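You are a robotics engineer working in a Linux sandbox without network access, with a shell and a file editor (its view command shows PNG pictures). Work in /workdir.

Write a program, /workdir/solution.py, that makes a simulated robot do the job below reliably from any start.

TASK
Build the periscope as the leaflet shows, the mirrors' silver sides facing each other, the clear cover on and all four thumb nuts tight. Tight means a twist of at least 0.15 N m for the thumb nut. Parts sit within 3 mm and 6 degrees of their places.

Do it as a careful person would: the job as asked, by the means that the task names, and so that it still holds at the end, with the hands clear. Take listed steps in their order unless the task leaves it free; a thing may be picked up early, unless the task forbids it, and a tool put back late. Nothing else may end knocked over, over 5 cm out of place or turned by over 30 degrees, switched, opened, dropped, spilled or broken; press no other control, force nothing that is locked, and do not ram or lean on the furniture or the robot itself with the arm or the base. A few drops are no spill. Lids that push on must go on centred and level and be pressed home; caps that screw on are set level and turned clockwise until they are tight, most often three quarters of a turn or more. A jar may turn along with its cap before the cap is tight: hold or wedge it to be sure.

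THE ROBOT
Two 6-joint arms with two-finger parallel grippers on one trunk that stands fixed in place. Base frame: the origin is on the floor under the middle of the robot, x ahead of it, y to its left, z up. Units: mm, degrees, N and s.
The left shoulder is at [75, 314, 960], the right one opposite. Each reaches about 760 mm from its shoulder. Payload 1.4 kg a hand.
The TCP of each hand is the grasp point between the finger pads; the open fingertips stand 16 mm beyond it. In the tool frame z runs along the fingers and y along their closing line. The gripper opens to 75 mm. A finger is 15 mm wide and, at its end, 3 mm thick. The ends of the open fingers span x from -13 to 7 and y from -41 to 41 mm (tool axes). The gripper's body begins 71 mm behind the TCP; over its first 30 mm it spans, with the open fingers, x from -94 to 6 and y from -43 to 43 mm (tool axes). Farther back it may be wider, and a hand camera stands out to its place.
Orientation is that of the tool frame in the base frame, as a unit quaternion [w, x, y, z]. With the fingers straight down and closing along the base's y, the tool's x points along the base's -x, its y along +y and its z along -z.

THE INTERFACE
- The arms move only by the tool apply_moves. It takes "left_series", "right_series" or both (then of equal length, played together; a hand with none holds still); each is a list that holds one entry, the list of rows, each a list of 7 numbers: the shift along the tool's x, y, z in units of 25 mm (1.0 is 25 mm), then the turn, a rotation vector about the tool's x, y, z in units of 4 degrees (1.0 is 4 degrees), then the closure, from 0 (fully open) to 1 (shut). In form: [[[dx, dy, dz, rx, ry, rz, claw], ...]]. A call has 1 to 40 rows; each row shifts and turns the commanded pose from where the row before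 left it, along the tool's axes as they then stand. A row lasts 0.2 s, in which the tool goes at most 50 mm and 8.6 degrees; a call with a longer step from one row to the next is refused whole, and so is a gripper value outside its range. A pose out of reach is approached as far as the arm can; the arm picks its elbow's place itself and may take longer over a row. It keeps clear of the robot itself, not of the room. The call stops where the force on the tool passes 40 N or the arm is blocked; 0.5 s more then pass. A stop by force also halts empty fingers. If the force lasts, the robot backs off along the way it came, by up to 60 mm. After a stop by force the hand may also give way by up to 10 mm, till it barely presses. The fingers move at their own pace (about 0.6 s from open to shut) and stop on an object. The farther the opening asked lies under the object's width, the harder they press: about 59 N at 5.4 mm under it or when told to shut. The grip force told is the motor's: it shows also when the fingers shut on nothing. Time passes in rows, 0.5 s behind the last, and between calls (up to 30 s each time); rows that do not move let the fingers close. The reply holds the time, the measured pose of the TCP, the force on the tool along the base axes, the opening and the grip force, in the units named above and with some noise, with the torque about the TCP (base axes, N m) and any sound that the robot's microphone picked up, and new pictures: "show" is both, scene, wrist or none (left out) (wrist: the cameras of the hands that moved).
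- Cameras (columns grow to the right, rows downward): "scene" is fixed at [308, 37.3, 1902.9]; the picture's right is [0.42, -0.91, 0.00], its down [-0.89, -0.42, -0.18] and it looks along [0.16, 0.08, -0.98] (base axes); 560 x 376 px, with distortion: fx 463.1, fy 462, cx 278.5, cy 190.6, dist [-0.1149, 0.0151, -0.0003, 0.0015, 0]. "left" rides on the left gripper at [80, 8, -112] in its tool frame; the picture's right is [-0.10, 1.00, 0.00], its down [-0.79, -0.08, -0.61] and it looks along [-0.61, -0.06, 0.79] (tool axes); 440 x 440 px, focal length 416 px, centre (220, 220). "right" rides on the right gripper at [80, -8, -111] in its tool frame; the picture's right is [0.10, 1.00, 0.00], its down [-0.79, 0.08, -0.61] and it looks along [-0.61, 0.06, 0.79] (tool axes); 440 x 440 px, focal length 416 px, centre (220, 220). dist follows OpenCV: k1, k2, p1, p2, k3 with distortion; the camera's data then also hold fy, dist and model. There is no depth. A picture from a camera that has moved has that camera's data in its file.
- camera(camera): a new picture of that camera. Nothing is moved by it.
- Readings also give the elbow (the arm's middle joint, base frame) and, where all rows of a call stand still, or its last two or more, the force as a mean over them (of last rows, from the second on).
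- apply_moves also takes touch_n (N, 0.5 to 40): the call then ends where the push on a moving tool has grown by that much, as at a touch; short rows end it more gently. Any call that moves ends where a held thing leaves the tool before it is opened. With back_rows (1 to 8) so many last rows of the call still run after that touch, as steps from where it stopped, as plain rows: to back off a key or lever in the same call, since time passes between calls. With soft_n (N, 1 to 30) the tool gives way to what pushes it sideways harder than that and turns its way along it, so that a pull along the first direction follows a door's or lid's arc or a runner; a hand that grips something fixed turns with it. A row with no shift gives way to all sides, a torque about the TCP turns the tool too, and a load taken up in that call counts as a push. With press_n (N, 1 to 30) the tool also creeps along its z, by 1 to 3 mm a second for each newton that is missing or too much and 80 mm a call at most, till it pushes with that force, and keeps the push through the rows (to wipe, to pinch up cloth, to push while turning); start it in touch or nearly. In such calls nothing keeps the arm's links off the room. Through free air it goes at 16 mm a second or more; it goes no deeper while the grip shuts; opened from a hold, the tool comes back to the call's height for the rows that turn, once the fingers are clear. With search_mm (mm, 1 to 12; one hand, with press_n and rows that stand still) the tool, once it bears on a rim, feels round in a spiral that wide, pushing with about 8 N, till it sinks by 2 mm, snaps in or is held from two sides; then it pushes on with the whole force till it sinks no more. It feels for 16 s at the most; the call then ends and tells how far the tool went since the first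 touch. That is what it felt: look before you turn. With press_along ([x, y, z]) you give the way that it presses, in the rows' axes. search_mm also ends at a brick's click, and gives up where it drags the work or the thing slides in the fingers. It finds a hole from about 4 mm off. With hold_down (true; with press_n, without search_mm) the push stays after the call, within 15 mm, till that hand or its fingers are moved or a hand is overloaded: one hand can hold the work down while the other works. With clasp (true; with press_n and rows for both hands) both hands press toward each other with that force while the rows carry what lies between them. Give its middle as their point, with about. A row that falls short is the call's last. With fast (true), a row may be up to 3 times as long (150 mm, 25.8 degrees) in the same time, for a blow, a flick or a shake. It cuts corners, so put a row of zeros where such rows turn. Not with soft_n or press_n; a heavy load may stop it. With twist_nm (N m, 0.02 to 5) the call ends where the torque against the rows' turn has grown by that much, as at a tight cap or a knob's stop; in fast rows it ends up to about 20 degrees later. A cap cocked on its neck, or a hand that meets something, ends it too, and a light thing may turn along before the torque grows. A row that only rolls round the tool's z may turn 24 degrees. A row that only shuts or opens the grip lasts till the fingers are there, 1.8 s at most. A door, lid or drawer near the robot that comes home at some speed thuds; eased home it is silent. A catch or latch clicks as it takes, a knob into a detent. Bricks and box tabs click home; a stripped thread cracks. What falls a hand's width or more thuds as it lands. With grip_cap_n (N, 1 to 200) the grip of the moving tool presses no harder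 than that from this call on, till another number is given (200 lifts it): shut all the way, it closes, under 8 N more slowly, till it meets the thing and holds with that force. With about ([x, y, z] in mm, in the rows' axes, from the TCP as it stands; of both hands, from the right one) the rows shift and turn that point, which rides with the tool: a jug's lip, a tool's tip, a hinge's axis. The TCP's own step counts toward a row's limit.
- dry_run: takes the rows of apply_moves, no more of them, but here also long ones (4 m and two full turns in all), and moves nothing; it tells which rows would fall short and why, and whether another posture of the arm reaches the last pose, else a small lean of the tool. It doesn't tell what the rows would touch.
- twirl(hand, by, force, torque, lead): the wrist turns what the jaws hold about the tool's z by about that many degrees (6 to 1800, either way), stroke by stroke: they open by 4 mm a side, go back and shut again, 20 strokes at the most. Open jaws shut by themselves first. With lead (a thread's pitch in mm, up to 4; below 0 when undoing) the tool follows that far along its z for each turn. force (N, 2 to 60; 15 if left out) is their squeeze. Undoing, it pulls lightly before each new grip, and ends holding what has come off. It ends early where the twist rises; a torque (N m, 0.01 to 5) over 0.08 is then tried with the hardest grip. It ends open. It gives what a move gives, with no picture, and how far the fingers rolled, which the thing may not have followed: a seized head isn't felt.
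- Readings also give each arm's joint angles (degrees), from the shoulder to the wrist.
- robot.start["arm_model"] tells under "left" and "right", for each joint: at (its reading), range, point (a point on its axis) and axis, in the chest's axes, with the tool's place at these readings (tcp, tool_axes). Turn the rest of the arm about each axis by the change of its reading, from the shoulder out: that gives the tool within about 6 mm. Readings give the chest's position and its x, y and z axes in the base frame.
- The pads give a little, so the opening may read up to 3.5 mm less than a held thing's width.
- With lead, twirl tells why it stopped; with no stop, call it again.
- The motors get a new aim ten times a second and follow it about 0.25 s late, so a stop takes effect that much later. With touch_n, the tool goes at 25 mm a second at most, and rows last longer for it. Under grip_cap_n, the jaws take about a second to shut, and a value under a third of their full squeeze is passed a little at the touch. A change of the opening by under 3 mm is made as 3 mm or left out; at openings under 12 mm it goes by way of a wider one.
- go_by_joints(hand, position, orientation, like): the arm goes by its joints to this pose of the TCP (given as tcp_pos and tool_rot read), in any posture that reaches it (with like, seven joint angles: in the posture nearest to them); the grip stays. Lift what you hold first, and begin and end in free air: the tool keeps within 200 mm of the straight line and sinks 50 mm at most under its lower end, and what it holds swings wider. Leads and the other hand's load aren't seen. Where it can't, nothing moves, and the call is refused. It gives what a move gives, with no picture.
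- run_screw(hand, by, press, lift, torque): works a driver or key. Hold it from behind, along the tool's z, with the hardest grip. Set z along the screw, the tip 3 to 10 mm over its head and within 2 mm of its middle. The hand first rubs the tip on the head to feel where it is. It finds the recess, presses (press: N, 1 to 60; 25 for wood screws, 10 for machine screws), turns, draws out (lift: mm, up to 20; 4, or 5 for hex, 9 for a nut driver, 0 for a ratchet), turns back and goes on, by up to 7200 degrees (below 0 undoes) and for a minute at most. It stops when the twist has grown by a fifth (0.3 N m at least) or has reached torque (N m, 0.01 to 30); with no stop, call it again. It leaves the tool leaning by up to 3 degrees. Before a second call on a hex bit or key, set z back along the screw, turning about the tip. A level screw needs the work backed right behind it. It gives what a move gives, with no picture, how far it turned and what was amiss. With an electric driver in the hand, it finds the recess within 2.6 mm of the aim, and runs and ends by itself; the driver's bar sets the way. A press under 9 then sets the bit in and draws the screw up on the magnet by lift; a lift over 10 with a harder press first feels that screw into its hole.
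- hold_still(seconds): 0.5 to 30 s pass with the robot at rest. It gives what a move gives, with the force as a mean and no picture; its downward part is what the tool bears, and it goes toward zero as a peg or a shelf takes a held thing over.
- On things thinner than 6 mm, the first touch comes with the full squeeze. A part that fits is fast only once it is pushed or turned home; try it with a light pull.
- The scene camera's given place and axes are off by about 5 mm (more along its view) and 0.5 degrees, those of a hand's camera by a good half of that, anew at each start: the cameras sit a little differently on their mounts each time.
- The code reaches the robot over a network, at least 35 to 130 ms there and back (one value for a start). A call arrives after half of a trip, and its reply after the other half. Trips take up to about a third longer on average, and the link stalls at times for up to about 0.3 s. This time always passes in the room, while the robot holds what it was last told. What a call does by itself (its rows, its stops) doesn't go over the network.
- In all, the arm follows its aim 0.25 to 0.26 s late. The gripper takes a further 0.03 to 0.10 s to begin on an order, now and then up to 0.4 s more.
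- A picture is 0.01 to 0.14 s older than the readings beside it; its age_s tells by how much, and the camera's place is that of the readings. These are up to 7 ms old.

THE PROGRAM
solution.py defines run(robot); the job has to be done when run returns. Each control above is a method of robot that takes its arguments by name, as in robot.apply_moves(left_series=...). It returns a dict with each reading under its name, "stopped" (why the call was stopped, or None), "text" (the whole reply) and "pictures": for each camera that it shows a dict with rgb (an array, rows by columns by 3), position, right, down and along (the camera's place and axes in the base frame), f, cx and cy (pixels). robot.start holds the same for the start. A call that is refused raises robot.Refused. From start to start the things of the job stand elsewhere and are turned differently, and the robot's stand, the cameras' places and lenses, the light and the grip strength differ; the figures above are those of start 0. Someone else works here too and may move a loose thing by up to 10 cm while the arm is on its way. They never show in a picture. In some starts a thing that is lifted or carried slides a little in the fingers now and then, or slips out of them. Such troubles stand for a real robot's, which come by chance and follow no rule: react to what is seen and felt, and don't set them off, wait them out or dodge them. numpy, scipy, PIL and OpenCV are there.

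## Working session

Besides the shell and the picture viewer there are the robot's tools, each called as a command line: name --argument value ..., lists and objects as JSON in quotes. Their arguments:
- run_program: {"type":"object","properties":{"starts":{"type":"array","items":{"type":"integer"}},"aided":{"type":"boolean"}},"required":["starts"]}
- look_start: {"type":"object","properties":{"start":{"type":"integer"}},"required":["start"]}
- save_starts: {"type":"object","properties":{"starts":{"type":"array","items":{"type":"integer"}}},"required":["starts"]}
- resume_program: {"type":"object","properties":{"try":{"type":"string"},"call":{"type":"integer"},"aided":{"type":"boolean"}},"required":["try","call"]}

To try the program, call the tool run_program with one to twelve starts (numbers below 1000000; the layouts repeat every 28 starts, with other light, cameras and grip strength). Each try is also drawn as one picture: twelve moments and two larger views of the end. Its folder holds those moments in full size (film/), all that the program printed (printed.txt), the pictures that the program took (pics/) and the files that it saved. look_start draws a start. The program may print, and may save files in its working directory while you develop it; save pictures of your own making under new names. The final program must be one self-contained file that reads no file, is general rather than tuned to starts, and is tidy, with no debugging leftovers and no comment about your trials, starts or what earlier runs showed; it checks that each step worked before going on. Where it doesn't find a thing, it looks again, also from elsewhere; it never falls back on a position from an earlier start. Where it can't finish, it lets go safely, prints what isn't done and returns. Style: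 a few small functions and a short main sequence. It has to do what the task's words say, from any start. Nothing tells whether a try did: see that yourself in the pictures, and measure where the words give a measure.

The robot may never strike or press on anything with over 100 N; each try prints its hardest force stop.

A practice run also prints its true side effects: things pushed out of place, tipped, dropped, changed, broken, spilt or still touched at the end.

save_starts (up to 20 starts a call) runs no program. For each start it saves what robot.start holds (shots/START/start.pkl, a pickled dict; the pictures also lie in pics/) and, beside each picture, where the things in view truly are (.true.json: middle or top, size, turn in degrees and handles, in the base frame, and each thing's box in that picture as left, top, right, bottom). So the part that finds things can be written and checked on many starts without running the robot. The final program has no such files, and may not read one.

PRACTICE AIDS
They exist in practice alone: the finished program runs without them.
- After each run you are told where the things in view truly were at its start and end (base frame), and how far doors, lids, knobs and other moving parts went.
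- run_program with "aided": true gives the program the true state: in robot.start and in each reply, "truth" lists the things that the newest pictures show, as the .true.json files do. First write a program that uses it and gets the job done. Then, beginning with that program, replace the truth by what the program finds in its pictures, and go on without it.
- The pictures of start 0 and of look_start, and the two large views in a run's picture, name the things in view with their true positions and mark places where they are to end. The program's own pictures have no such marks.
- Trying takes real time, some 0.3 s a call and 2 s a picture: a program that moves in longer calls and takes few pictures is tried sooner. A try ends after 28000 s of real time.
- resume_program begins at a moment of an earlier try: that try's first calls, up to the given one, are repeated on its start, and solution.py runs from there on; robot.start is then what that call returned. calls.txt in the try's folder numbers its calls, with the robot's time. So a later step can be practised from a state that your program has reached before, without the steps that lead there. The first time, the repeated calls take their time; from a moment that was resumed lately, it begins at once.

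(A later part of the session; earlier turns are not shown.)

```bash
cd /workdir; wc -l src/*.py; cat src/d_move.py
```

```text
  348 src/a_base.py
  491 src/b_see.py
  178 src/c_things.py
  262 src/d_move.py
  252 src/e_parts.py
  406 src/f_nuts.py
   53 src/g_main.py
 1990 total


# ---------------------------------------------------------------- looking around

# Where the hands look from: x, y, azimuth.  The right hand's are mirrored.
LOOKOUTS = [(300, 300, 0), (330, 130, -20), (330, 260, -55), (330, 350, 25), (400, 340, 15),
            (280, 150, -55), (330, 40, -40), (250, 340, 45), (230, 250, -10)]


def rest(arm):
    """Takes an arm out of the other's way."""
    T = shift(210, 1.15 * arm.root[1], 990) @ facing(0)
    if norm(gap(arm.pose, T)[:3]) > 40:
        arm.travel(T)


def choose(bench, arm):
    rest(bench.left if arm is bench.right else bench.right)
    return arm


def sweep(bench, arm):
    """Yields views of one half of the table."""
    side = np.sign(choose(bench, arm).root[1])
    for x, y, azimuth in LOOKOUTS:
        arm.travel(arm.above(shift(x, side * y, 990) @ facing(side * azimuth), 0))
        yield arm.look()


def calibrate(bench, arm):
    """Measures the camera's colour cast and its place on the hand."""
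    for view in sweep(bench, arm):
        if bench.find_mount(view):
            arm.balance = view.balance()
            return
    raise Failed(f"the {arm.side} camera does not show the fingers clearly")


def find_tray(bench, arm, tray, held=None):
    """Finds a tray anew: from around where it was, then from everywhere; returns the view."""
    around = (arm.look_at(tray.pose[:3, 3], 360, aside) for aside in (0, 40, -40))
    for view in chain(around if tray.seen is not None else (), sweep(bench, arm)):
        if bench.measure(view, tray, held, anywhere=True):
            return view
    raise Failed(f"the {tray.name} is not to be seen")


def survey(bench):
    left, right, board, rack = bench.left, bench.right, bench.board, bench.rack
    calibrate(bench, left)
    find_tray(bench, left, rack)
    for aside in (30, -30):
        view = left.look_at(rack.pose[:3, 3], 330, aside)
        if bench.measure(view, rack, anywhere=True):
            for k in np.flatnonzero([slot[0] == "mirror" for slot in SLOTS]):
                bench.mirror_turned[k] = red_side(view, rack.pose @ rack.seat(k)) > 0
    if not bench.mirror_turned:
        raise Failed("the mirrors are not to be seen")
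    calibrate(bench, right)
    with suppress(Failed):
        find_tray(bench, right, board)
    for arm in (left, right):
        find_tray(bench, choose(bench, arm), board)
        for aside in (40, -40):
            bench.measure(arm.look_at(board.pose[:3, 3], 310, aside), board, anywhere=True)
    look_for_mat(bench)
    look_for_cover(bench)


def look_for_mat(bench):
    views = []
    for view in sweep(bench, bench.right):
        views.append(view)
        if len(views) >= 4 and bench.find_mat(views):
            return
    raise Failed("the cover's board is not to be seen")


def look_for_cover(bench):
    arm, middle = choose(bench, bench.right), bench.mat.pose[:3, 3]
    if bench.cover is not None:
        view = arm.look_at(bench.cover[:3, 3], 300)
        cover, share = locate([view], cover_edges, bench.cover, [5, 5, 3, 2, 2, 2], (14, 9, 6))
        if share > 0.65:
            bench.cover = cover
            return
    for x, y in ((0, 40), (-90, 90), (70, 90), (-80, -60), (70, -60), (-40, 200)):
        cover = find_cover(arm.look_at(middle + [x, y, 0], 320))
        if cover is not None:
            bench.cover = cover
            return
    raise Failed("the cover is not to be seen")


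def approach(bench, arm, tray, T, heights, held=None):
    """Comes down over a pose T in a tray's frame; returns the views, one from each height."""
    for _ in range(3):
        if arm.room(tray.pose @ T) < 0:
            break
        arm.travel(arm.above(tray.pose @ T, heights[0]))
        views = []
        for k, height in enumerate(heights):
            before = tray.pose @ T
            if k:
                way = np.linspace(heights[k - 1], height, 4)[1:]
                arm.move(*[arm.above(tray.seen @ T, h) for h in way])
            views.append(arm.look())
            found = bench.measure(views[-1], tray, held)
            if not found or norm(gap(before, tray.pose @ T)[:3]) > 12:
                leave(arm, max(heights[0], 100) - height)
                find_tray(bench, arm, tray, held)
                break
        else:
            return views
    raise Failed(f"the {tray.name} is not where the arm can work on it")


def leave(arm, height):
    """Rises from where the hand is."""
    start = arm.pose
    arm.move(*[arm.above(start, h) for h in np.linspace(0, height, 6)[1:]])


# ---------------------------------------------------------------- sliding the board and the rack

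def part_hold(flip, lean):
    """The tool's pose in the frame of a wall, pane or mirror that it holds by the top."""
    return turn(z=flip) @ shift(-4, 0, HEIGHT / 2 - 20 + TIP) @ facing(0, lean)


def cover_hold(flip, lean):
    return turn(z=flip) @ shift(-4, 0, 2 * PLATE[2] + 6 + TIP) @ facing(0, lean)


def rim_hold(side, x, inner, outer, flip, lean):
    """A handhold on the strip between a tray's edge and an empty slot."""
    T = turn(z=side) @ shift(x, (inner + outer) / 2, -7) @ facing(flip, lean) @ shift(z=-TIP)
    return T, outer - inner, outer - inner + 5


def handholds(tray):
    """Ways to take hold of a tray: the tool's pose in its frame, the width held, the opening."""
    ways = list(product((0, 10, 20), (0, 180)))
    if tray.covered:
        return [(COVER_SEAT @ cover_hold(flip, lean), 2 * HANDLE[1], 45) for lean, flip in ways]
    if any(tray.filled):
        return [(tray.seat(k) @ part_hold(flip, lean), THICK, 30) for lean, flip in ways
                for k in np.flatnonzero(tray.filled)]
    if tray.slots is SLOTS:
        return [rim_hold(side, x, 108.5, 130, flip, lean)
                for lean, flip in ways for x in (36, -36) for side in (90, -90)]
    rim = list(product((0, 10, 20), (0, 180), (-10, -35, 12)))
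    rim += [(lean, flip, x) for lean in (0, 10, 20, 30) for flip, x in ((0, -55), (180, 55))]
    return [rim_hold(side, x, 43.5, 60, flip, lean) for lean, flip, x in rim for side in (0, 180)]


def route(bench, tray, suits):
    """The shortest free way, as a list of places, to a place whose pose suits; or None."""
    blocks = [other.block for other in (bench.board, bench.rack, bench.mat) if other is not tray]
    if tray is bench.board:
        blocks.append((shift(-35) @ level(bench.home, TRAY_TOP), bench.rack.half + [35, 0, 0], 0))
    if not bench.board.covered:
        blocks.append((raised(bench.cover, 30), PLATE, 0))
    steps = [np.arange(-20, 21) * 10, np.arange(-20, 21) * 10, np.arange(-32, 33) * 6]
    places = np.stack(np.meshgrid(*steps, indexing="ij"), -1) + tray.place
    outline = np.pad(ring(tray.half, 20), ((0, 0), (0, 1)))
    clear = np.array([clearance(apply(level(slab, TABLE), outline), blocks) for slab in places])
    start = (20, 20, 32)
    on_table = (places[..., 0] > min(bench.front, tray.place[0]) - 1) & (
        places[..., 0] < max(bench.home[0], tray.place[0]) + 1)
    free = on_table & (clear > min(12, clear[start] - 2))
    front = np.zeros_like(free)
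    front[start] = True
    wave = np.where(front, 0, -1)
    while front.any():
        cells = np.argwhere(front & (clear > 12))
        good = cells[suits(level(places[tuple(cells.T)], tray.top))] if len(cells) else []
        if len(good):
            way = [good[norm(good - start, axis=1).argmin()]]
            for count in range(wave.max() - 1, -1, -1):
                near = np.argwhere(wave == count)
                near = near[abs(near - way[-1]).max(1) == 1]
                straight = start + (way[-1] - start) * count / (count + 1)
                way.append(near[norm(near - straight, axis=1).argmin()])
            return places[tuple(np.array(way[::-1]).T)]
        front = binary_dilation(front, np.ones((3, 3, 3))) & free & (wave < 0)
        wave[front] = wave.max() + 1
    return None


def drag(bench, tray, places):
    """Slides a tray along as much of a way as one grip allows."""
    poses, options = level(places, tray.top), []
    for arm, (T, width, opening) in product((bench.left, bench.right), handholds(tray)):
        room = np.minimum.accumulate(arm.room(poses @ T, raised(poses @ T, 20)))
        count = int((room > 3).sum())
        options.append(((count, min(room[count - 1], 10)), arm, T, width, opening))
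    (count, _), arm, T, width, opening = max(options, key=lambda option: option[0])
    if count < 2:
        raise Failed(f"the {tray.name} is out of reach")
    choose(bench, arm).claw = 0.0
    approach(bench, arm, tray, T, (115, 40))
    start = tray.place.copy()
    if norm(start - places[0]) > 15:
        return leave(arm, 75)
    grasp(arm, tray.seen @ T, width, opening)
    play = 5 * (width == THICK) * unit(gap(poses[0], poses[count - 1])[:3])
    way = shift(*play) @ poses[1:count] @ inv(poses[0]) @ arm.pose
    if tray is bench.rack and not any(tray.filled):
        # Raised at the grip, it cannot catch on the table's edge.
        arm.move(raised(arm.pose, 8), step=3)
        way[:-1, 2, 3] += 8
    arm.haul(way)
    end = arm.pose @ inv(T)
    tray.place[:] = *end[:2, 3], start[2] + wrap(bearing(end[:, 0]) - start[2])
    bench.loosen(tray, 6)
    release(arm, opening, 115)
    arm.claw = 0.0
    find_tray(bench, arm, tray)
    if tray is bench.rack:
        bench.pulled += tray.place - start


def bring(bench, tray, *wishes):
    """Slides a tray until wish(its pose, degrees to spare) holds, for the first one that can."""
    for wish in wishes:
        for _ in range(6):
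            if wish(tray.pose[None], 2.5)[0]:
                return
            way = route(bench, tray, lambda poses: wish(poses, 6))
            if way is None:
                break
            drag(bench, tray, way)
    raise Failed(f"the {tray.name} could not be brought into reach")


def grasp(arm, T, width, opening):
    """Comes in along the fingers to T and grips a thing of this width."""
    def reach(goal):
        arm.settle(goal, 0.6, 3)
        miss = twist(inv(goal) @ arm.pose)
        return norm(miss[:2]) < 3.5 and miss[2] > -4.5

    arm.claw = 1 - opening / 75
    arm.move(T @ shift(z=-27), still=3)
    there = all(reach(goal) or reach(goal) for goal in (T @ shift(z=-12), T))
    if not (there and width - 3.5 < arm.grip(0) < width + 1.5):
        release(arm, opening, 100)
        raise Failed("the grip missed")


def lift(arm, height):
    arm.origin = arm.pose
    arm.move(arm.above(arm.origin, 12), step=8)
    leave(arm, height - 12)


def release(arm, opening, height):
    arm.origin = None
    arm.relax()
    arm.grip(opening)
    leave(arm, height)
```

```bash
cd /workdir; cat src/e_parts.py
```

```text
# ---------------------------------------------------------------- walls, panes and mirrors

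def part_ways(bench, groove):
    """Ways to fill a groove: the slot, and the tool's poses in the rack's and the board's frame."""
    kind, rack = GROOVES[groove][0], bench.rack
    ways = []
    for lean, slot, flip, half_turn in product((0, 10, 20), np.flatnonzero(rack.filled), (0, 180),
                                               (False, True)):
        if SLOTS[slot][0] == kind and bench.mirror_turned.get(slot, half_turn) == half_turn:
            ways.append((slot, rack.seat(slot) @ part_hold(flip, lean),
                         bench.board.seat(groove) @ part_hold(flip + 180 * half_turn, lean)))
    return ways


def slot_room(arm, rack_poses, T):
    return arm.room(rack_poses @ T, raised(rack_poses @ T, 20))


def groove_room(arm, board_poses, T):
    return arm.room(*[raised(board_poses @ T @ turn(y=pitch), height)
                      for pitch, height in product((5, -5), (0, 55))])


def can_fill(bench, grooves, poses, spare):
    """At which of these poses of the board the left arm can fill some grooves."""
    good = np.ones(len(poses), bool)
    for groove in grooves:
        ways = part_ways(bench, groove)
        near = [way for way in ways if slot_room(bench.left, bench.rack.pose, way[1]) > 4]
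        good &= np.max([groove_room(bench.left, poses, T) for _, _, T in near or ways], 0) > spare
    return good


def near_home(bench, poses, within):
    """At which of these poses the rack is near where it was found, and turned as it was."""
    return (norm(poses[:, :2, 3] - bench.home[:2], axis=1) < within) & (
        abs(wrap(bearing(poses[:, :2, 0].T) - bench.home[2])) < 5 + within / 20)


def plan_part(bench, groove):
    """Brings the board and the rack into reach, and chooses a way to fill a groove."""
    arm, rack, board = bench.left, bench.rack, bench.board
    empty = np.flatnonzero(np.logical_not(board.filled))
    bring(bench, board,
          lambda *at: can_fill(bench, empty, *at) & can_cover(bench, *at),
          lambda *at: can_fill(bench, empty, *at), lambda *at: can_fill(bench, [groove], *at))
    ways = [way for way in part_ways(bench, groove) if groove_room(arm, board.pose, way[2]) > 2]
    bring(bench, rack, lambda poses, spare: near_home(bench, poses, 130 - 5 * spare) & (
        np.max([slot_room(arm, poses, T) for _, T, _ in ways], 0) > spare))
    return max(ways, key=lambda way: min(
        slot_room(arm, rack.pose, way[1]), groove_room(arm, board.pose, way[2]), 6))


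def draw_out(bench, tray, k, T):
    """Takes the part out of slot k."""
    arm = choose(bench, bench.left)
    arm.claw = 0.4
    approach(bench, arm, tray, T, (100, 35))
    grasp(arm, tray.seen @ T, THICK, 30)
    tray.filled[k] = False
    bench.loosen(tray, 1.5)
    lift(arm, 100)


def insert(bench, tray, k, T):
    """Sets the held part into slot k, where the tool will have about pose T: one corner goes in
    first, slides to the slot's end, and the rest is lowered after it."""
    arm, kind, seat = bench.left, tray.slots[k][0], tray.seat(k)
    toward = -seat[:3, 3] if kind == "pane" else T[:3, 0]
    lead = np.sign(toward @ seat[:3, 0] + 1e-6)
    corner, hold = shift(lead * LENGTH[kind] / 2, 0, -HEIGHT / 2), inv(seat) @ T

    def tool(inset, aside, height, pitch):
        tilted = shift(-lead * inset, aside, height) @ turn(y=lead * pitch)
        return seat @ corner @ tilted @ inv(corner) @ hold

    def go(*points):
        """Returns where the leading corner then is: inset, aside and above the slot's floor."""
        arm.move(*[tray.seen @ tool(*point) for point in points], step=2.5)
        reached = inv(tray.seen @ seat @ corner) @ arm.pose @ inv(hold) @ corner
        say('  corner', np.array(points[-1]), twist(reached), arm.force)
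        return reached[:3, 3] * [-lead, 1, 1]

    views = approach(bench, arm, tray, tool(4, 0, 0, 5), (100, 65, 22),
                     (inv(hold), part_half(kind) + 2))
    hold = in_hand(views, lambda eye: held_part_edges(kind, hold, eye), hold, masked=False)
    say('in hand', kind, twist(inv(T) @ seat @ hold))
    arm.settle(tray.seen @ tool(4, 0, 14, 5))
    bench.loosen(tray, 3)
    aside = 0.0
    for guess in (0, 0, 1.5, -1.5, 3, -3):
        _, reached, height = go((4, aside + guess, 13.5, 5), (4, aside + guess, 3.5, 5))
        if height < SUNK - 2:
            break
        aside += guess - reached
    for push in (6, 11, 16):
        if go((-push, aside, 6.5, 5))[0] < -0.8:
            break
    go((-push, aside, 5, 0), (-push, aside, 1, 0), (-1, 0, 0, 0), (-1, 0, -3.5, 0))
    feet = apply(arm.pose @ inv(hold), corners(part_half(kind))[1::2])[:, 2]
    say('  feet', feet - (tray.seen @ seat @ corner)[2, 3])
    if feet.max() > (tray.seen @ seat @ corner)[2, 3] + SUNK / 2:
        arm.relax()
        leave(arm, 85)
        return False
    release(arm, 20, 95)
    tray.filled[k] = True
    return True


def stands_well(bench, groove):
    """Checks a part from where the hand let it go.  A long wall is seen from its side as well,
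    since one end may rest on the groove's rim outside that picture."""
    def seated(view, anywhere):
        if not bench.measure(view, board, anywhere=anywhere):
            return False
        off, share = seating(view, board, groove)
        say('seating', groove, off, share)
        return share > 0.5 and abs(off[2]) < 2.5 and norm(off[3:]) < 4

    arm, board = bench.left, bench.board
    seat = board.pose @ board.seat(groove)
    aside = np.clip(wrap(bearing(seat[:, 1]) - bearing(seat[:3, 3] - arm.root), 180), -45, 45)
    return seated(arm.look(), False) and (
        GROOVES[groove][0] != "long wall" or seated(arm.look_at(seat[:3, 3], 290, aside), True))


def find_lost_part(bench, groove):
    """Looks whether a part that left the fingers has dropped into a slot or into its groove."""
    arm, kind = choose(bench, bench.left), GROOVES[groove][0]
    places = [(bench.rack, k) for k, slot in enumerate(SLOTS) if slot[0] == kind]
    for (tray, k), aside in product([*places, (bench.board, groove)], (40, -40)):
        if not tray.filled[k]:
            view = arm.look_at((tray.pose @ tray.seat(k))[:3, 3], 270, aside)
            if bench.measure(view, tray, anywhere=True) and seating(view, tray, k)[1] > 0.5:
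                tray.filled[k] = True
                return
    raise Failed(f"the {kind} has fallen and does not stand where it could be taken again")


def set_part(bench, groove):
    """Fills a groove from the rack, or sets the part that is in it anew."""
    arm, board = bench.left, bench.board
    if sum(bench.rack.filled) + sum(board.filled) < len(SLOTS):
        find_lost_part(bench, groove)
    if board.filled[groove]:
        holds = [board.seat(groove) @ part_hold(*way) for way in product((0, 180), (0, 10, 20))]
        bring(bench, board, lambda poses, spare: np.max(
            [groove_room(arm, poses, T) for T in holds], 0) > spare)
        pick = put = max(holds, key=lambda T: min(groove_room(arm, board.pose, T), 6))
        tray, slot = board, groove
    else:
        tray, (slot, pick, put) = bench.rack, plan_part(bench, groove)
    draw_out(bench, tray, slot, pick)
    try:
        if not any(insert(bench, board, groove, put) for _ in range(3)):
            raise Failed(f"the {GROOVES[groove][0]} does not go into its groove")
    except Failed:
        if arm.origin is not None:
            any(insert(bench, tray, slot, pick) for _ in range(3))
        raise
    arm.grip(75)
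    if not stands_well(bench, groove):
        raise Failed(f"the {GROOVES[groove][0]} does not stand well")


def put_rack_back(bench):
    bring(bench, bench.rack, lambda poses, spare: near_home(bench, poses, 53 - 6 * spare),
          lambda poses, spare: near_home(bench, poses, 46 - spare))


# ---------------------------------------------------------------- the cover

def cover_ways(bench):
    """Ways to carry the cover: the tool's poses in the cover's and in the board's frame."""
    ways = [(cover_hold(flip, lean), COVER_SEAT @ cover_hold(other, lean))
            for lean, flip, other in product((0, 10, 20, 30), (0, 180), (0, 180))]
    return [way for way in ways if bench.right.room(raised(bench.cover @ way[0], 15)) > 3] or ways


def can_cover(bench, poses, spare):
    """At which of these poses of the board the right arm can put the cover on."""
    rooms = [bench.right.room(raised(poses @ T, 25)) for _, T in cover_ways(bench)]
    return np.max(rooms, 0) > spare


def lift_cover(bench, pick):
    """Takes the cover by its handle."""
    arm = choose(bench, bench.right)
    arm.travel(arm.above(bench.cover @ pick, 110))
    for height in (80, 30):
        arm.move(arm.above(bench.cover @ pick, height))
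        cover, share = locate([arm.look()], cover_edges, bench.cover, [3, 3, 2, 1, 1, 1.5])
        if share < 0.5:
            leave(arm, 110 - height)
            raise Failed("the cover was not where it had been")
        bench.cover = cover
    grasp(arm, cover @ pick, 2 * HANDLE[1], 50)
    lift(arm, 130)


def lower_cover(bench, T):
    """Lowers the cover from the studs' tips until the tool has pose T.  Where it is held up, the
    hand stirs it in growing circles."""
    arm, goal, height = bench.right, bench.board.seen @ T, STUD_TOP - COVER_SEAT[2, 3]
    arm.settle(raised(goal, height + 3))
    bench.loosen(bench.board, 3)
    angles = np.radians(range(0, 361, 30))
    circle = np.c_[np.cos(angles), np.sin(angles), np.zeros((13, 3)), 0.4 * np.sin(2 * angles)]
    for radius in (0, 0, 3, 4, 6, 6, 8, 10):
        aim = raised(goal, max(height - 4, -1))
        stir = [nudged(aim, radius * v) for v in circle] if radius else [aim]
        arm.move(*stir, raised(aim, -4), step=3)
        height = gap(goal, arm.pose)[2]
        say('  thread', radius, gap(goal, arm.pose), arm.force, arm.reply['right_wrist_torque'])
        if height < 2:
            return True
    arm.relax()
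    leave(arm, 60)
    return False


def fit_cover(bench):
    arm, board = bench.right, bench.board
    look_for_cover(bench)
    bring(bench, board, lambda *at: can_cover(bench, *at))
    pick, put = max(cover_ways(bench),
                    key=lambda way: min(arm.room(raised(board.pose @ way[1], 25)), 6))
    lift_cover(bench, pick)
    hold = inv(COVER_SEAT) @ put
    for _ in range(3):
        views = approach(bench, arm, board, put, (90, 55, 28),
                         (inv(hold) @ HANDLE_PLACE, HANDLE + 2))
        seen = in_hand(views, cover_edges, hold)
        say('in hand cover', twist(inv(hold) @ seen))
        if lower_cover(bench, COVER_SEAT @ seen):
            break
    else:
        raise Failed("the cover does not go over the studs")
    release(arm, 50, 80)
    arm.grip(75)
    view, board.covered = arm.look(), True
    if not bench.measure(view, board):
        view = find_tray(bench, arm, board)
    bench.cover, share = locate([view], cover_edges, board.seen @ COVER_SEAT, [2, 2, 4, 2, 2, 1])
    off = gap(board.seen @ COVER_SEAT, bench.cover)
    say('cover seat', off, share)
    if share > 0.5 and (off[2] > 3 or norm(off[3:5]) > 2):
        board.covered = False
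        raise Failed("the cover does not lie flat")
```

```bash
cd /workdir; cat src/g_main.py; cat dev/ed.py; cat dev/res.sh; cat dev/e7.py
```

```text
# ---------------------------------------------------------------- the job

def clear_hand(arm):
    """Puts back what a hand carries, opens it and lifts it away from the work."""
    arm.command = arm.reading
    if arm.origin is not None:
        leave(arm, max(arm.origin[2, 3] + 130 - arm.pose[2, 3], 1))
        arm.travel(arm.above(arm.origin, 130))
        arm.move(*[arm.above(arm.origin, height) for height in (90, 50, 15, 0)], step=10)
        arm.origin = None
    if arm.pose[2, 3] < 900:
        arm.grip(min(arm.opening + 14, 75))
        leave(arm, 910 - arm.pose[2, 3])
    arm.grip(75)


def attempt(bench, step, *details):
    """Does a step, starting it anew a few times if need be; tells whether it worked."""
    for _ in range(5):
        try:
            step(bench, *details)
            return True
        except (Failed, ValueError, bench.robot.Refused) as trouble:
            print(f"{step.__name__}: {trouble}")
            say('FAILED', step.__name__, details, trouble)
        for arm in (bench.left, bench.right):
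            with suppress(Failed, bench.robot.Refused):
                clear_hand(arm)
    return False


def job():
    """The steps in the leaflet's order: what each is to bring about, its function and details."""
    parts = [(f"the {GROOVES[k][0]} in groove {k + 1}", set_part, k) for k in range(len(GROOVES))]
    return [("finding the things", survey), *parts, ("the rack in its place", put_rack_back),
            ("the cover", fit_cover),
            *[(f"thumb nut {k + 1}", fit_nut) for k in range(len(STUDS))],
            *[("tightening the thumb nuts", tighten_nut)] * 2 * len(STUDS)]


def run(robot):
    bench, steps = Bench(robot), job()
    while steps and attempt(bench, *steps[0][1:]):
        say('DONE', steps[0][0])
        del steps[0]
        keep(bench, steps)
    for arm in (bench.left, bench.right):
        with suppress(Failed, robot.Refused):
            rest(arm)
    undone = "; ".join(dict.fromkeys(step[0] for step in steps))
    print(f"Not done: {undone}." if steps else "The periscope is built.")
import os
def sub(f,a,b,n=1):
    s=open(f).read(); assert a in s,(f,a); open(f,'w').write(s.replace(a,b,n))
def between(f,a,b,new):
    s=open(f).read(); i=s.index(a); j=s.index(b,i+1) if b else len(s); open(f,'w').write(s[:i]+new+s[j:])
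A,B,C,D,E,F,G=['/workdir/src/'+n for n in sorted(os.listdir('/workdir/src'))][:7]
H='/workdir/dev/hook.py'
#!/bin/bash
# res.sh RUN CALL COUNT
printf "STATE='/workdir/runs/$1/state_%04d.pkl';COUNT=$3\n" $2 > /workdir/dev/e6p.py
python /workdir/dev/build.py /workdir/dev/e6p.py /workdir/dev/${4:-e6}.py
def main(robot):
    bench, steps = restore(robot, STATE)
    ok=stands_well(bench,2);say('CHECK',ok);print(ok)
    if not ok: print(attempt(bench,set_part,2))
    for _ in range(COUNT):
        if not steps or not attempt(bench, *steps[0][1:]): break
        say('DONE', steps.pop(0)[0]); keep(bench, steps)
run=guarded(main)
```

```bash
cd /workdir; cat src/a_base.py
```

```text
"""Builds the periscope: walls, panes, mirrors, cover, thumb nuts.

Lengths are in mm and angles in degrees; poses are 4 x 4 matrices.  The hand cameras do all the
seeing.  Every picture of the board or the rack also refines the arms' joint offsets.
"""
from contextlib import contextmanager, suppress
from itertools import chain, product

import cv2
import numpy as np
from numpy.linalg import inv, norm
from scipy.ndimage import binary_dilation
from scipy.spatial.transform import Rotation

TABLE, TRAY_TOP = 740.0, 757.0
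THICK, HEIGHT, SUNK = 8.0, 58.0, 10.0
LENGTH = {"end wall": 63.0, "long wall": 137.0, "pane": 75.0, "mirror": 70.0}
# In the leaflet's order.  A mirror's silver side is to face along its groove's y.
GROOVES = [(kind, s * x, s * y, angle + 90 - 90 * s) for kind, x, y, angle in (
    ("end wall", 104, 0, 90), ("long wall", -39.5, 39, 0), ("pane", 70.5, 39, 180),
    ("mirror", 66, 0, 45)) for s in (1, -1)]
SLOTS = [("long wall", 104, 0, 90), ("long wall", 52, 0, 90)] + [
    (kind, x, y, 90) for kind, x in (("end wall", 0), ("pane", -52), ("mirror", -104))
    for y in (52, -52)]
STUDS, STUD_TOP = list(product((119, -119), (49, -49))), 65.5
# Outline of a finger in the tool frame, with y counted from its pad.
FINGER_BACK = np.array([[5.8, 2.8, 14.5], [5.91, 7.48, -12.03], [6.14, 19.45, -41.11]])
FINGER_PAD = np.array([[4, .15, 15.42], [-5.25, .12, 15.38], [-17.92, .11, 1.12],
                       [-45.13, 1.92, -29.38]])
# Cuts through a finger: tool z, how far it reaches along the tool's x, and its thickness.
FINGER_SECTIONS = [(15.5, -5.3, 2.8), (12.5, -8, 3.2), (8.5, -11.4, 3.9), (1.5, -17.6, 5.1),
                   (-5.5, -24, 6.3), (-12.5, -30, 7.7), (-20.5, -37, 11), (-29.5, -45, 15),
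                   (-40, -64, 19), (-50, -83, 23), (-61, -94, 28)]
TIP = 15.5
UP, HALF_TURN = np.array([0.0, 0.0, 1.0]), np.arange(-90, 90, 4)


class Failed(Exception):
    """A step did not work."""


# ---------------------------------------------------------------- geometry

def pose(position=(0, 0, 0), rotation=np.eye(3)):
    T = np.eye(4)
    T[:3, :3], T[:3, 3] = rotation, position
    return T


def shift(x=0.0, y=0.0, z=0.0):
    return pose((x, y, z))


def turn(x=0.0, y=0.0, z=0.0):
    return pose(rotation=cv2.Rodrigues(np.radians([x, y, z]))[0])


def twist(T):
    return np.r_[T[:3, 3], Rotation.from_matrix(T[:3, :3]).as_rotvec(degrees=True)]


def untwist(v):
    return shift(*v[:3]) @ turn(*v[3:])


def gap(A, B):
    """Shift and turn from pose A to pose B, along the base axes."""
    return np.r_[B[:3, 3] - A[:3, 3], twist(B @ inv(A))[3:]]


def nudged(T, v):
    return pose(T[:3, 3] + v[:3], (turn(*v[3:]) @ T)[:3, :3])


def apply(T, points):
    """Points moved by a pose, or a list of them by each pose of an array."""
    origin = T[:3, 3] if T.ndim == 2 else T[..., None, :3, 3]
    return np.asarray(points, float) @ T[..., :3, :3].swapaxes(-1, -2) + origin


def level(place, z):
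    """The pose at height z for a place (x, y, yaw), or for an array of places."""
    x, y, yaw = np.moveaxis(np.asarray(place, float), -1, 0)
    c, s, o = np.cos(np.radians(yaw)), np.sin(np.radians(yaw)), 0 * x
    rows = [[c, -s, o, x], [s, c, o, y], [o, o, o + 1, o + z], [o, o, o, o + 1]]
    return np.moveaxis(np.array(rows), (0, 1), (-2, -1))


def unit(v):
    return v / (norm(v, axis=-1, keepdims=True) + 1e-12)


def wrap(angle, period=360):
    return (angle + period / 2) % period - period / 2


def bearing(v):
    return np.degrees(np.arctan2(v[1], v[0]))


def facing(azimuth, lean=0.0):
    """Fingers down, the camera looking toward azimuth; lean swings the fingertips that way."""
    return turn(z=azimuth) @ turn(y=180 - lean)


def raised(T, by):
    return shift(z=by) @ T


def corners(half):
    return np.array(list(product((1, -1), repeat=3))) * half


def clearance(points, blocks):
    """How far lists of points keep from blocks: (pose of the top, half sizes, rounding)."""
    least = np.full(points.shape[:-2], np.inf)
    for T, half, rounding in blocks:
        local = apply(inv(T), points)
        beyond = abs(local[..., :2]) - half[:2]
        aside = norm(np.maximum(beyond, 0), axis=-1) + np.minimum(beyond.max(-1), 0) - rounding
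        least = np.minimum(least, np.maximum(aside, local[..., 2]).min(-1))
    return least


def hand_outline(opening):
    """Points on the gripper's body, the camera and the fingers, in the tool frame."""
    points = list(product((6, -44, -94), (-43, 0, 43), (-71, -101)))
    points += [(x, y, z) for x, z in ((95, -100), (109, -118)) for y in (-29, -8, 13)]
    for z, far, thick in FINGER_SECTIONS:
        points += [(x, side * (opening / 2 + y), z)
                   for x, y, side in product((6, far / 2, far), (0, thick), (1, -1))]
    return np.array(points)


# ---------------------------------------------------------------- the arms

class Arm:
    """One arm.  Poses are true poses: the readings corrected by the joint offsets."""

    # From the shoulder out: each joint's place in the link before it, and its axis.
    LINKS = [((0, 0, 0), 2), ((20, 0, 0), 1), ((0, 0, 264), 1), ((-60, 0, 245), 1),
             ((0, 0, 74), 0), ((0, 0, 0), 2)]
    TOOL = np.array([44, 0, 166.3])
    SAG = np.array([0, .05, .3, .4, 1, 0])

    def __init__(self, robot, side, errors, obstacles):
        self.robot, self.side, self.obstacles = robot, side, obstacles
        self.offsets, self.mount_error = errors[:6], errors[6:]
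        self.root = np.r_[robot.start["arm_model"][side]["point"][0][:2],
                          robot.start["chest position"][2]]
        self.claw, self.balance = 0.0, np.ones(3, np.float32)
        self.origin = None  # where the hand took what it carries
        self.take(robot.start)
        self.command = self.reading
        camera = robot.start["pictures"][side]
        axes = Rotation.from_matrix(np.c_[camera["right"], camera["down"], camera["along"]])
        self.given_mount = inv(self.reading) @ pose(camera["position"], axes.as_matrix())

    def chain(self, q):
        """The tool's pose and each joint's axis and place."""
        T, axes, points = pose(self.root), [], []
        for (place, k), angle in zip(self.LINKS, q):
            T = T @ pose(place, turn(*np.eye(3)[k] * angle)[:3, :3])
            axes.append(T[:3, k])
            points.append(T[:3, 3])
        return T @ pose(self.TOOL), np.array(axes), np.array(points)

    def solve(self, T):
        """The joint angles for a pose or an array of them, and the span from shoulder to wrist."""
        axes = T[..., :3, :3]
        x, y, z = np.moveaxis(T[..., :3, 3] - axes @ self.TOOL - self.root, -1, 0)
        out = bearing([x, y])
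        axes = level(np.stack([x, y, -out], -1), 0)[..., :3, :3] @ axes
        axes = np.moveaxis(axes, (-2, -1), (0, 1))
        pitch = wrap(bearing(axes[::-2, 2]) - 150) + 150
        ahead = np.hypot(x, y) - 20 - 74 * np.sin(np.radians(pitch))
        above = z - 74 * np.cos(np.radians(pitch))
        span, upper, fore = np.hypot(ahead, above), 264, np.hypot(60, 245)
        bend = np.arccos(np.clip((span ** 2 - upper ** 2 - fore ** 2) / (2 * upper * fore), -1, 1))
        shoulder = bearing([above, ahead]) - bearing([upper + fore * np.cos(bend),
                                                      fore * np.sin(bend)])
        elbow = np.degrees(bend) + bearing([245, 60])
        return np.stack([out, shoulder, elbow, pitch - shoulder - elbow,
                         -np.degrees(np.arcsin(axes[1, 2])), bearing(axes[1, 1::-1])], -1), span

    def sag(self, q):
        T, axes, at = self.chain(q)
        loads = [(apply(T, [-20, 0, -110]), 1), (at[3], .5), ((at[2] + at[3]) / 2, .8),
                 (at[2], .8), ((at[1] + at[2]) / 2, 1)]
        levers = [sum((p - at[j]) * kg for p, kg in loads[:n])
                  for j, n in enumerate((5, 5, 3, 1, 1, 1))]
        return self.SAG * (axes * np.cross(levers, -0.0098 * UP)).sum(1)

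    def joints_for(self, T):
        """The joint readings at which the tool truly has pose T."""
        q = self.solve(T)[0] - self.offsets
        return q - self.sag(q)

    def room(self, *poses):
        """The degrees that the tightest joint has to spare at these poses (or arrays of them)."""
        q, span = self.solve(np.array(poses))
        _, _, elbow, pitch, yaw, roll = np.moveaxis(q - self.offsets, -1, 0)
        return np.min([(515.5 - span) / 2, 150 - elbow, elbow - 17.5, 88 - abs(pitch),
                       70 - abs(yaw), 118 - abs(roll)], axis=(0, 1))

    @property
    def pose(self):
        return self.chain(self.bent + self.offsets)[0]

    @property
    def mount(self):
        return self.given_mount @ untwist(self.mount_error)

    def take(self, reply):
        """Keeps the readings of a reply."""
        self.reply = reply  # dev
        w, x, y, z = reply[self.side + "_tool_rot"]
        self.reading = pose(reply[self.side + "_tcp_pos"],
                            Rotation.from_quat([x, y, z, w]).as_matrix())
        self.q = self.solve(self.reading)[0]
        self.bent = self.q + self.sag(self.q)
        self.opening = reply[self.side + "_opening"]
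        self.force = np.array(reply[self.side + "_force"])
        self.torque = reply[self.side + "_wrist_torque"][2]
        return reply

    def play(self, path, still=0, **options):
        """Commands the tool through a list of poses in the readings' terms."""
        rows, last = [], self.command
        for T in list(path) + [path[-1]] * still:
            rows.append([*map(float, twist(inv(last) @ T) / np.repeat([25, 4], 3)), self.claw])
            last = T
        for first in range(0, len(rows), 40):
            series = {self.side + "_series": [rows[first:first + 40]]}
            reply = self.take(self.robot.apply_moves(**series, **options))
            cut_short = reply["stopped"] or "out of reach" in reply["text"]
            self.command = self.reading if cut_short else last
            if self.origin is not None and self.opening < 3:
                self.origin = None
                raise Failed(f"the {self.side} hand lost what it carried")
            if cut_short:
                break
        return reply

    def line(self, start, end, step):
        way = gap(start, end)
        count = int(max(norm(way[:3]) / step, norm(way[3:]) / 7)) + 1
        return [nudged(start, way * (k + 1) / count) for k in range(count)]

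    def reading_for(self, T):
        return self.chain(self.joints_for(T))[0]

    def move(self, *poses, step=25, **options):
        """Goes along straight lines."""
        path = [self.command]
        for T in poses:
            path += self.line(path[-1], self.reading_for(T), step)
        return self.play(path[1:], **options)

    def over(self, way):
        """The poses of a way, raised until the hand clears all obstacles."""
        heights = way[:, 2, 3]
        for lowest in min(heights[0], heights[-1]) + np.arange(0, 200, 10):
            poses = [self.above(T, by) if by > 0 else T for T, by in zip(way, lowest - heights)]
            if clearance(apply(np.array(poses), hand_outline(75)), self.obstacles()).min() > 18:
                break
        return poses

    def travel(self, T):
        """Goes through free air, turning the way that the joints allow."""
        self.follow()
        start, end = self.solve(self.command)[0], self.joints_for(T)
        joints = np.linspace(start, end, int(abs(end - start).max() / 6) + 2)
        way, path = np.array([self.chain(q)[0] for q in joints]), [self.command]
        for point in [*self.over(way), way[-1]]:
            if norm(gap(path[-1], point)) > 0.1 or len(path) == 1:
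                path += self.line(path[-1], point, 40)
        if self.play(path[1:])["stopped"]:
            raise Failed(f"the {self.side} arm was stopped on its way")
        slack = gap(self.reading, path[-1])
        if norm(slack[:3]) > 6 or norm(slack[3:]) > 2:
            self.command = self.reading
            self.move(T)
        self.follow()

    def follow(self):
        """The robot's own command is never told, but a free hand rests close to it."""
        self.command = nudged(self.command, gap(self.command, self.reading) / 2)

    def settle(self, T, within=0.5, tries=5):
        """Goes to T and works the joints' friction out."""
        goal = self.reading_for(T)
        self.move(T, step=8)
        for _ in range(tries):
            miss = gap(self.reading, goal)
            if norm(miss[:2]) < within and abs(miss[2]) < 2 and norm(miss[3:]) < within:
                break
            aim = nudged(self.command, miss * [0.8, 0.8, 0.6, 0.8, 0.8, 0.8])
            if norm(gap(goal, aim)[:3]) > 7:
                return
            self.play(self.line(self.command, aim, 8))
        self.command = self.reading

    def haul(self, way):
        """Drags a load along a way, bending the soft wrist against it as far as it gives."""
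        bend, onward = np.zeros(6), gap(self.pose, way[-1])
        for k, T in enumerate([*way[::2], *[way[-1]] * 5]):
            q = self.joints_for(T)
            stopped = self.play(self.line(self.command, self.chain(q + bend)[0], 8))["stopped"]
            miss = gap(way[-1], self.pose)
            if stopped or k >= len(way) / 2 and (norm(miss[:2]) < 3 or miss @ onward > 0):
                break
            bend[3:] = np.clip(bend + 0.7 * (q - self.q), -18, 18)[3:]

    def relax(self):
        """Stops pushing on whatever the tool touches."""
        self.play(self.line(self.command, self.reading, 8))

    def grip(self, opening, force=200):
        self.claw = float(np.clip(1 - opening / 75, 0, 1))
        self.play([self.command], still=1, grip_cap_n=force)
        return self.opening

    def above(self, T, height):
        """T raised, and leaning outward as far as the arm needs to get there."""
        axis = unit(np.cross(T[:3, 3] - self.root, UP))
        poses = np.array([nudged(T, np.r_[UP * height, axis * lean]) for lean in range(0, 45, 3)])
        return poses[np.minimum(self.room(poses), 3).argmax()]

    def aimed(self, target, distance, orientation):
        """The pose from which the camera sees target between the fingertips."""
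        camera = orientation @ self.mount
        sight = unit(apply(orientation, [0, 0, TIP]) - camera[:3, 3])
        return shift(*(target - camera[:3, 3] - sight * distance)) @ orientation

    def look(self):
        self.take(self.robot.hold_still(seconds=0.5))
        return View(self, self.robot.camera(camera=self.side)["pictures"][self.side])

    def look_at(self, target, distance, aside=0, lowest=TABLE + 100):
        """A view of a point, as nearly from above as the arm can get it."""
        out = bearing(target - self.root)
        poses = np.array([self.aimed(target, distance, facing(out + aside * share, lean))
                          for share in (1, 0.5) for lean in range(0, 41, 5)])
        poses[:, 2, 3] = np.maximum(poses[:, 2, 3], lowest)
        T = self.above(poses[np.minimum(self.room(poses), 3).argmax()], 0)
        self.travel(self.over(T[None])[0])
        return self.look()
```

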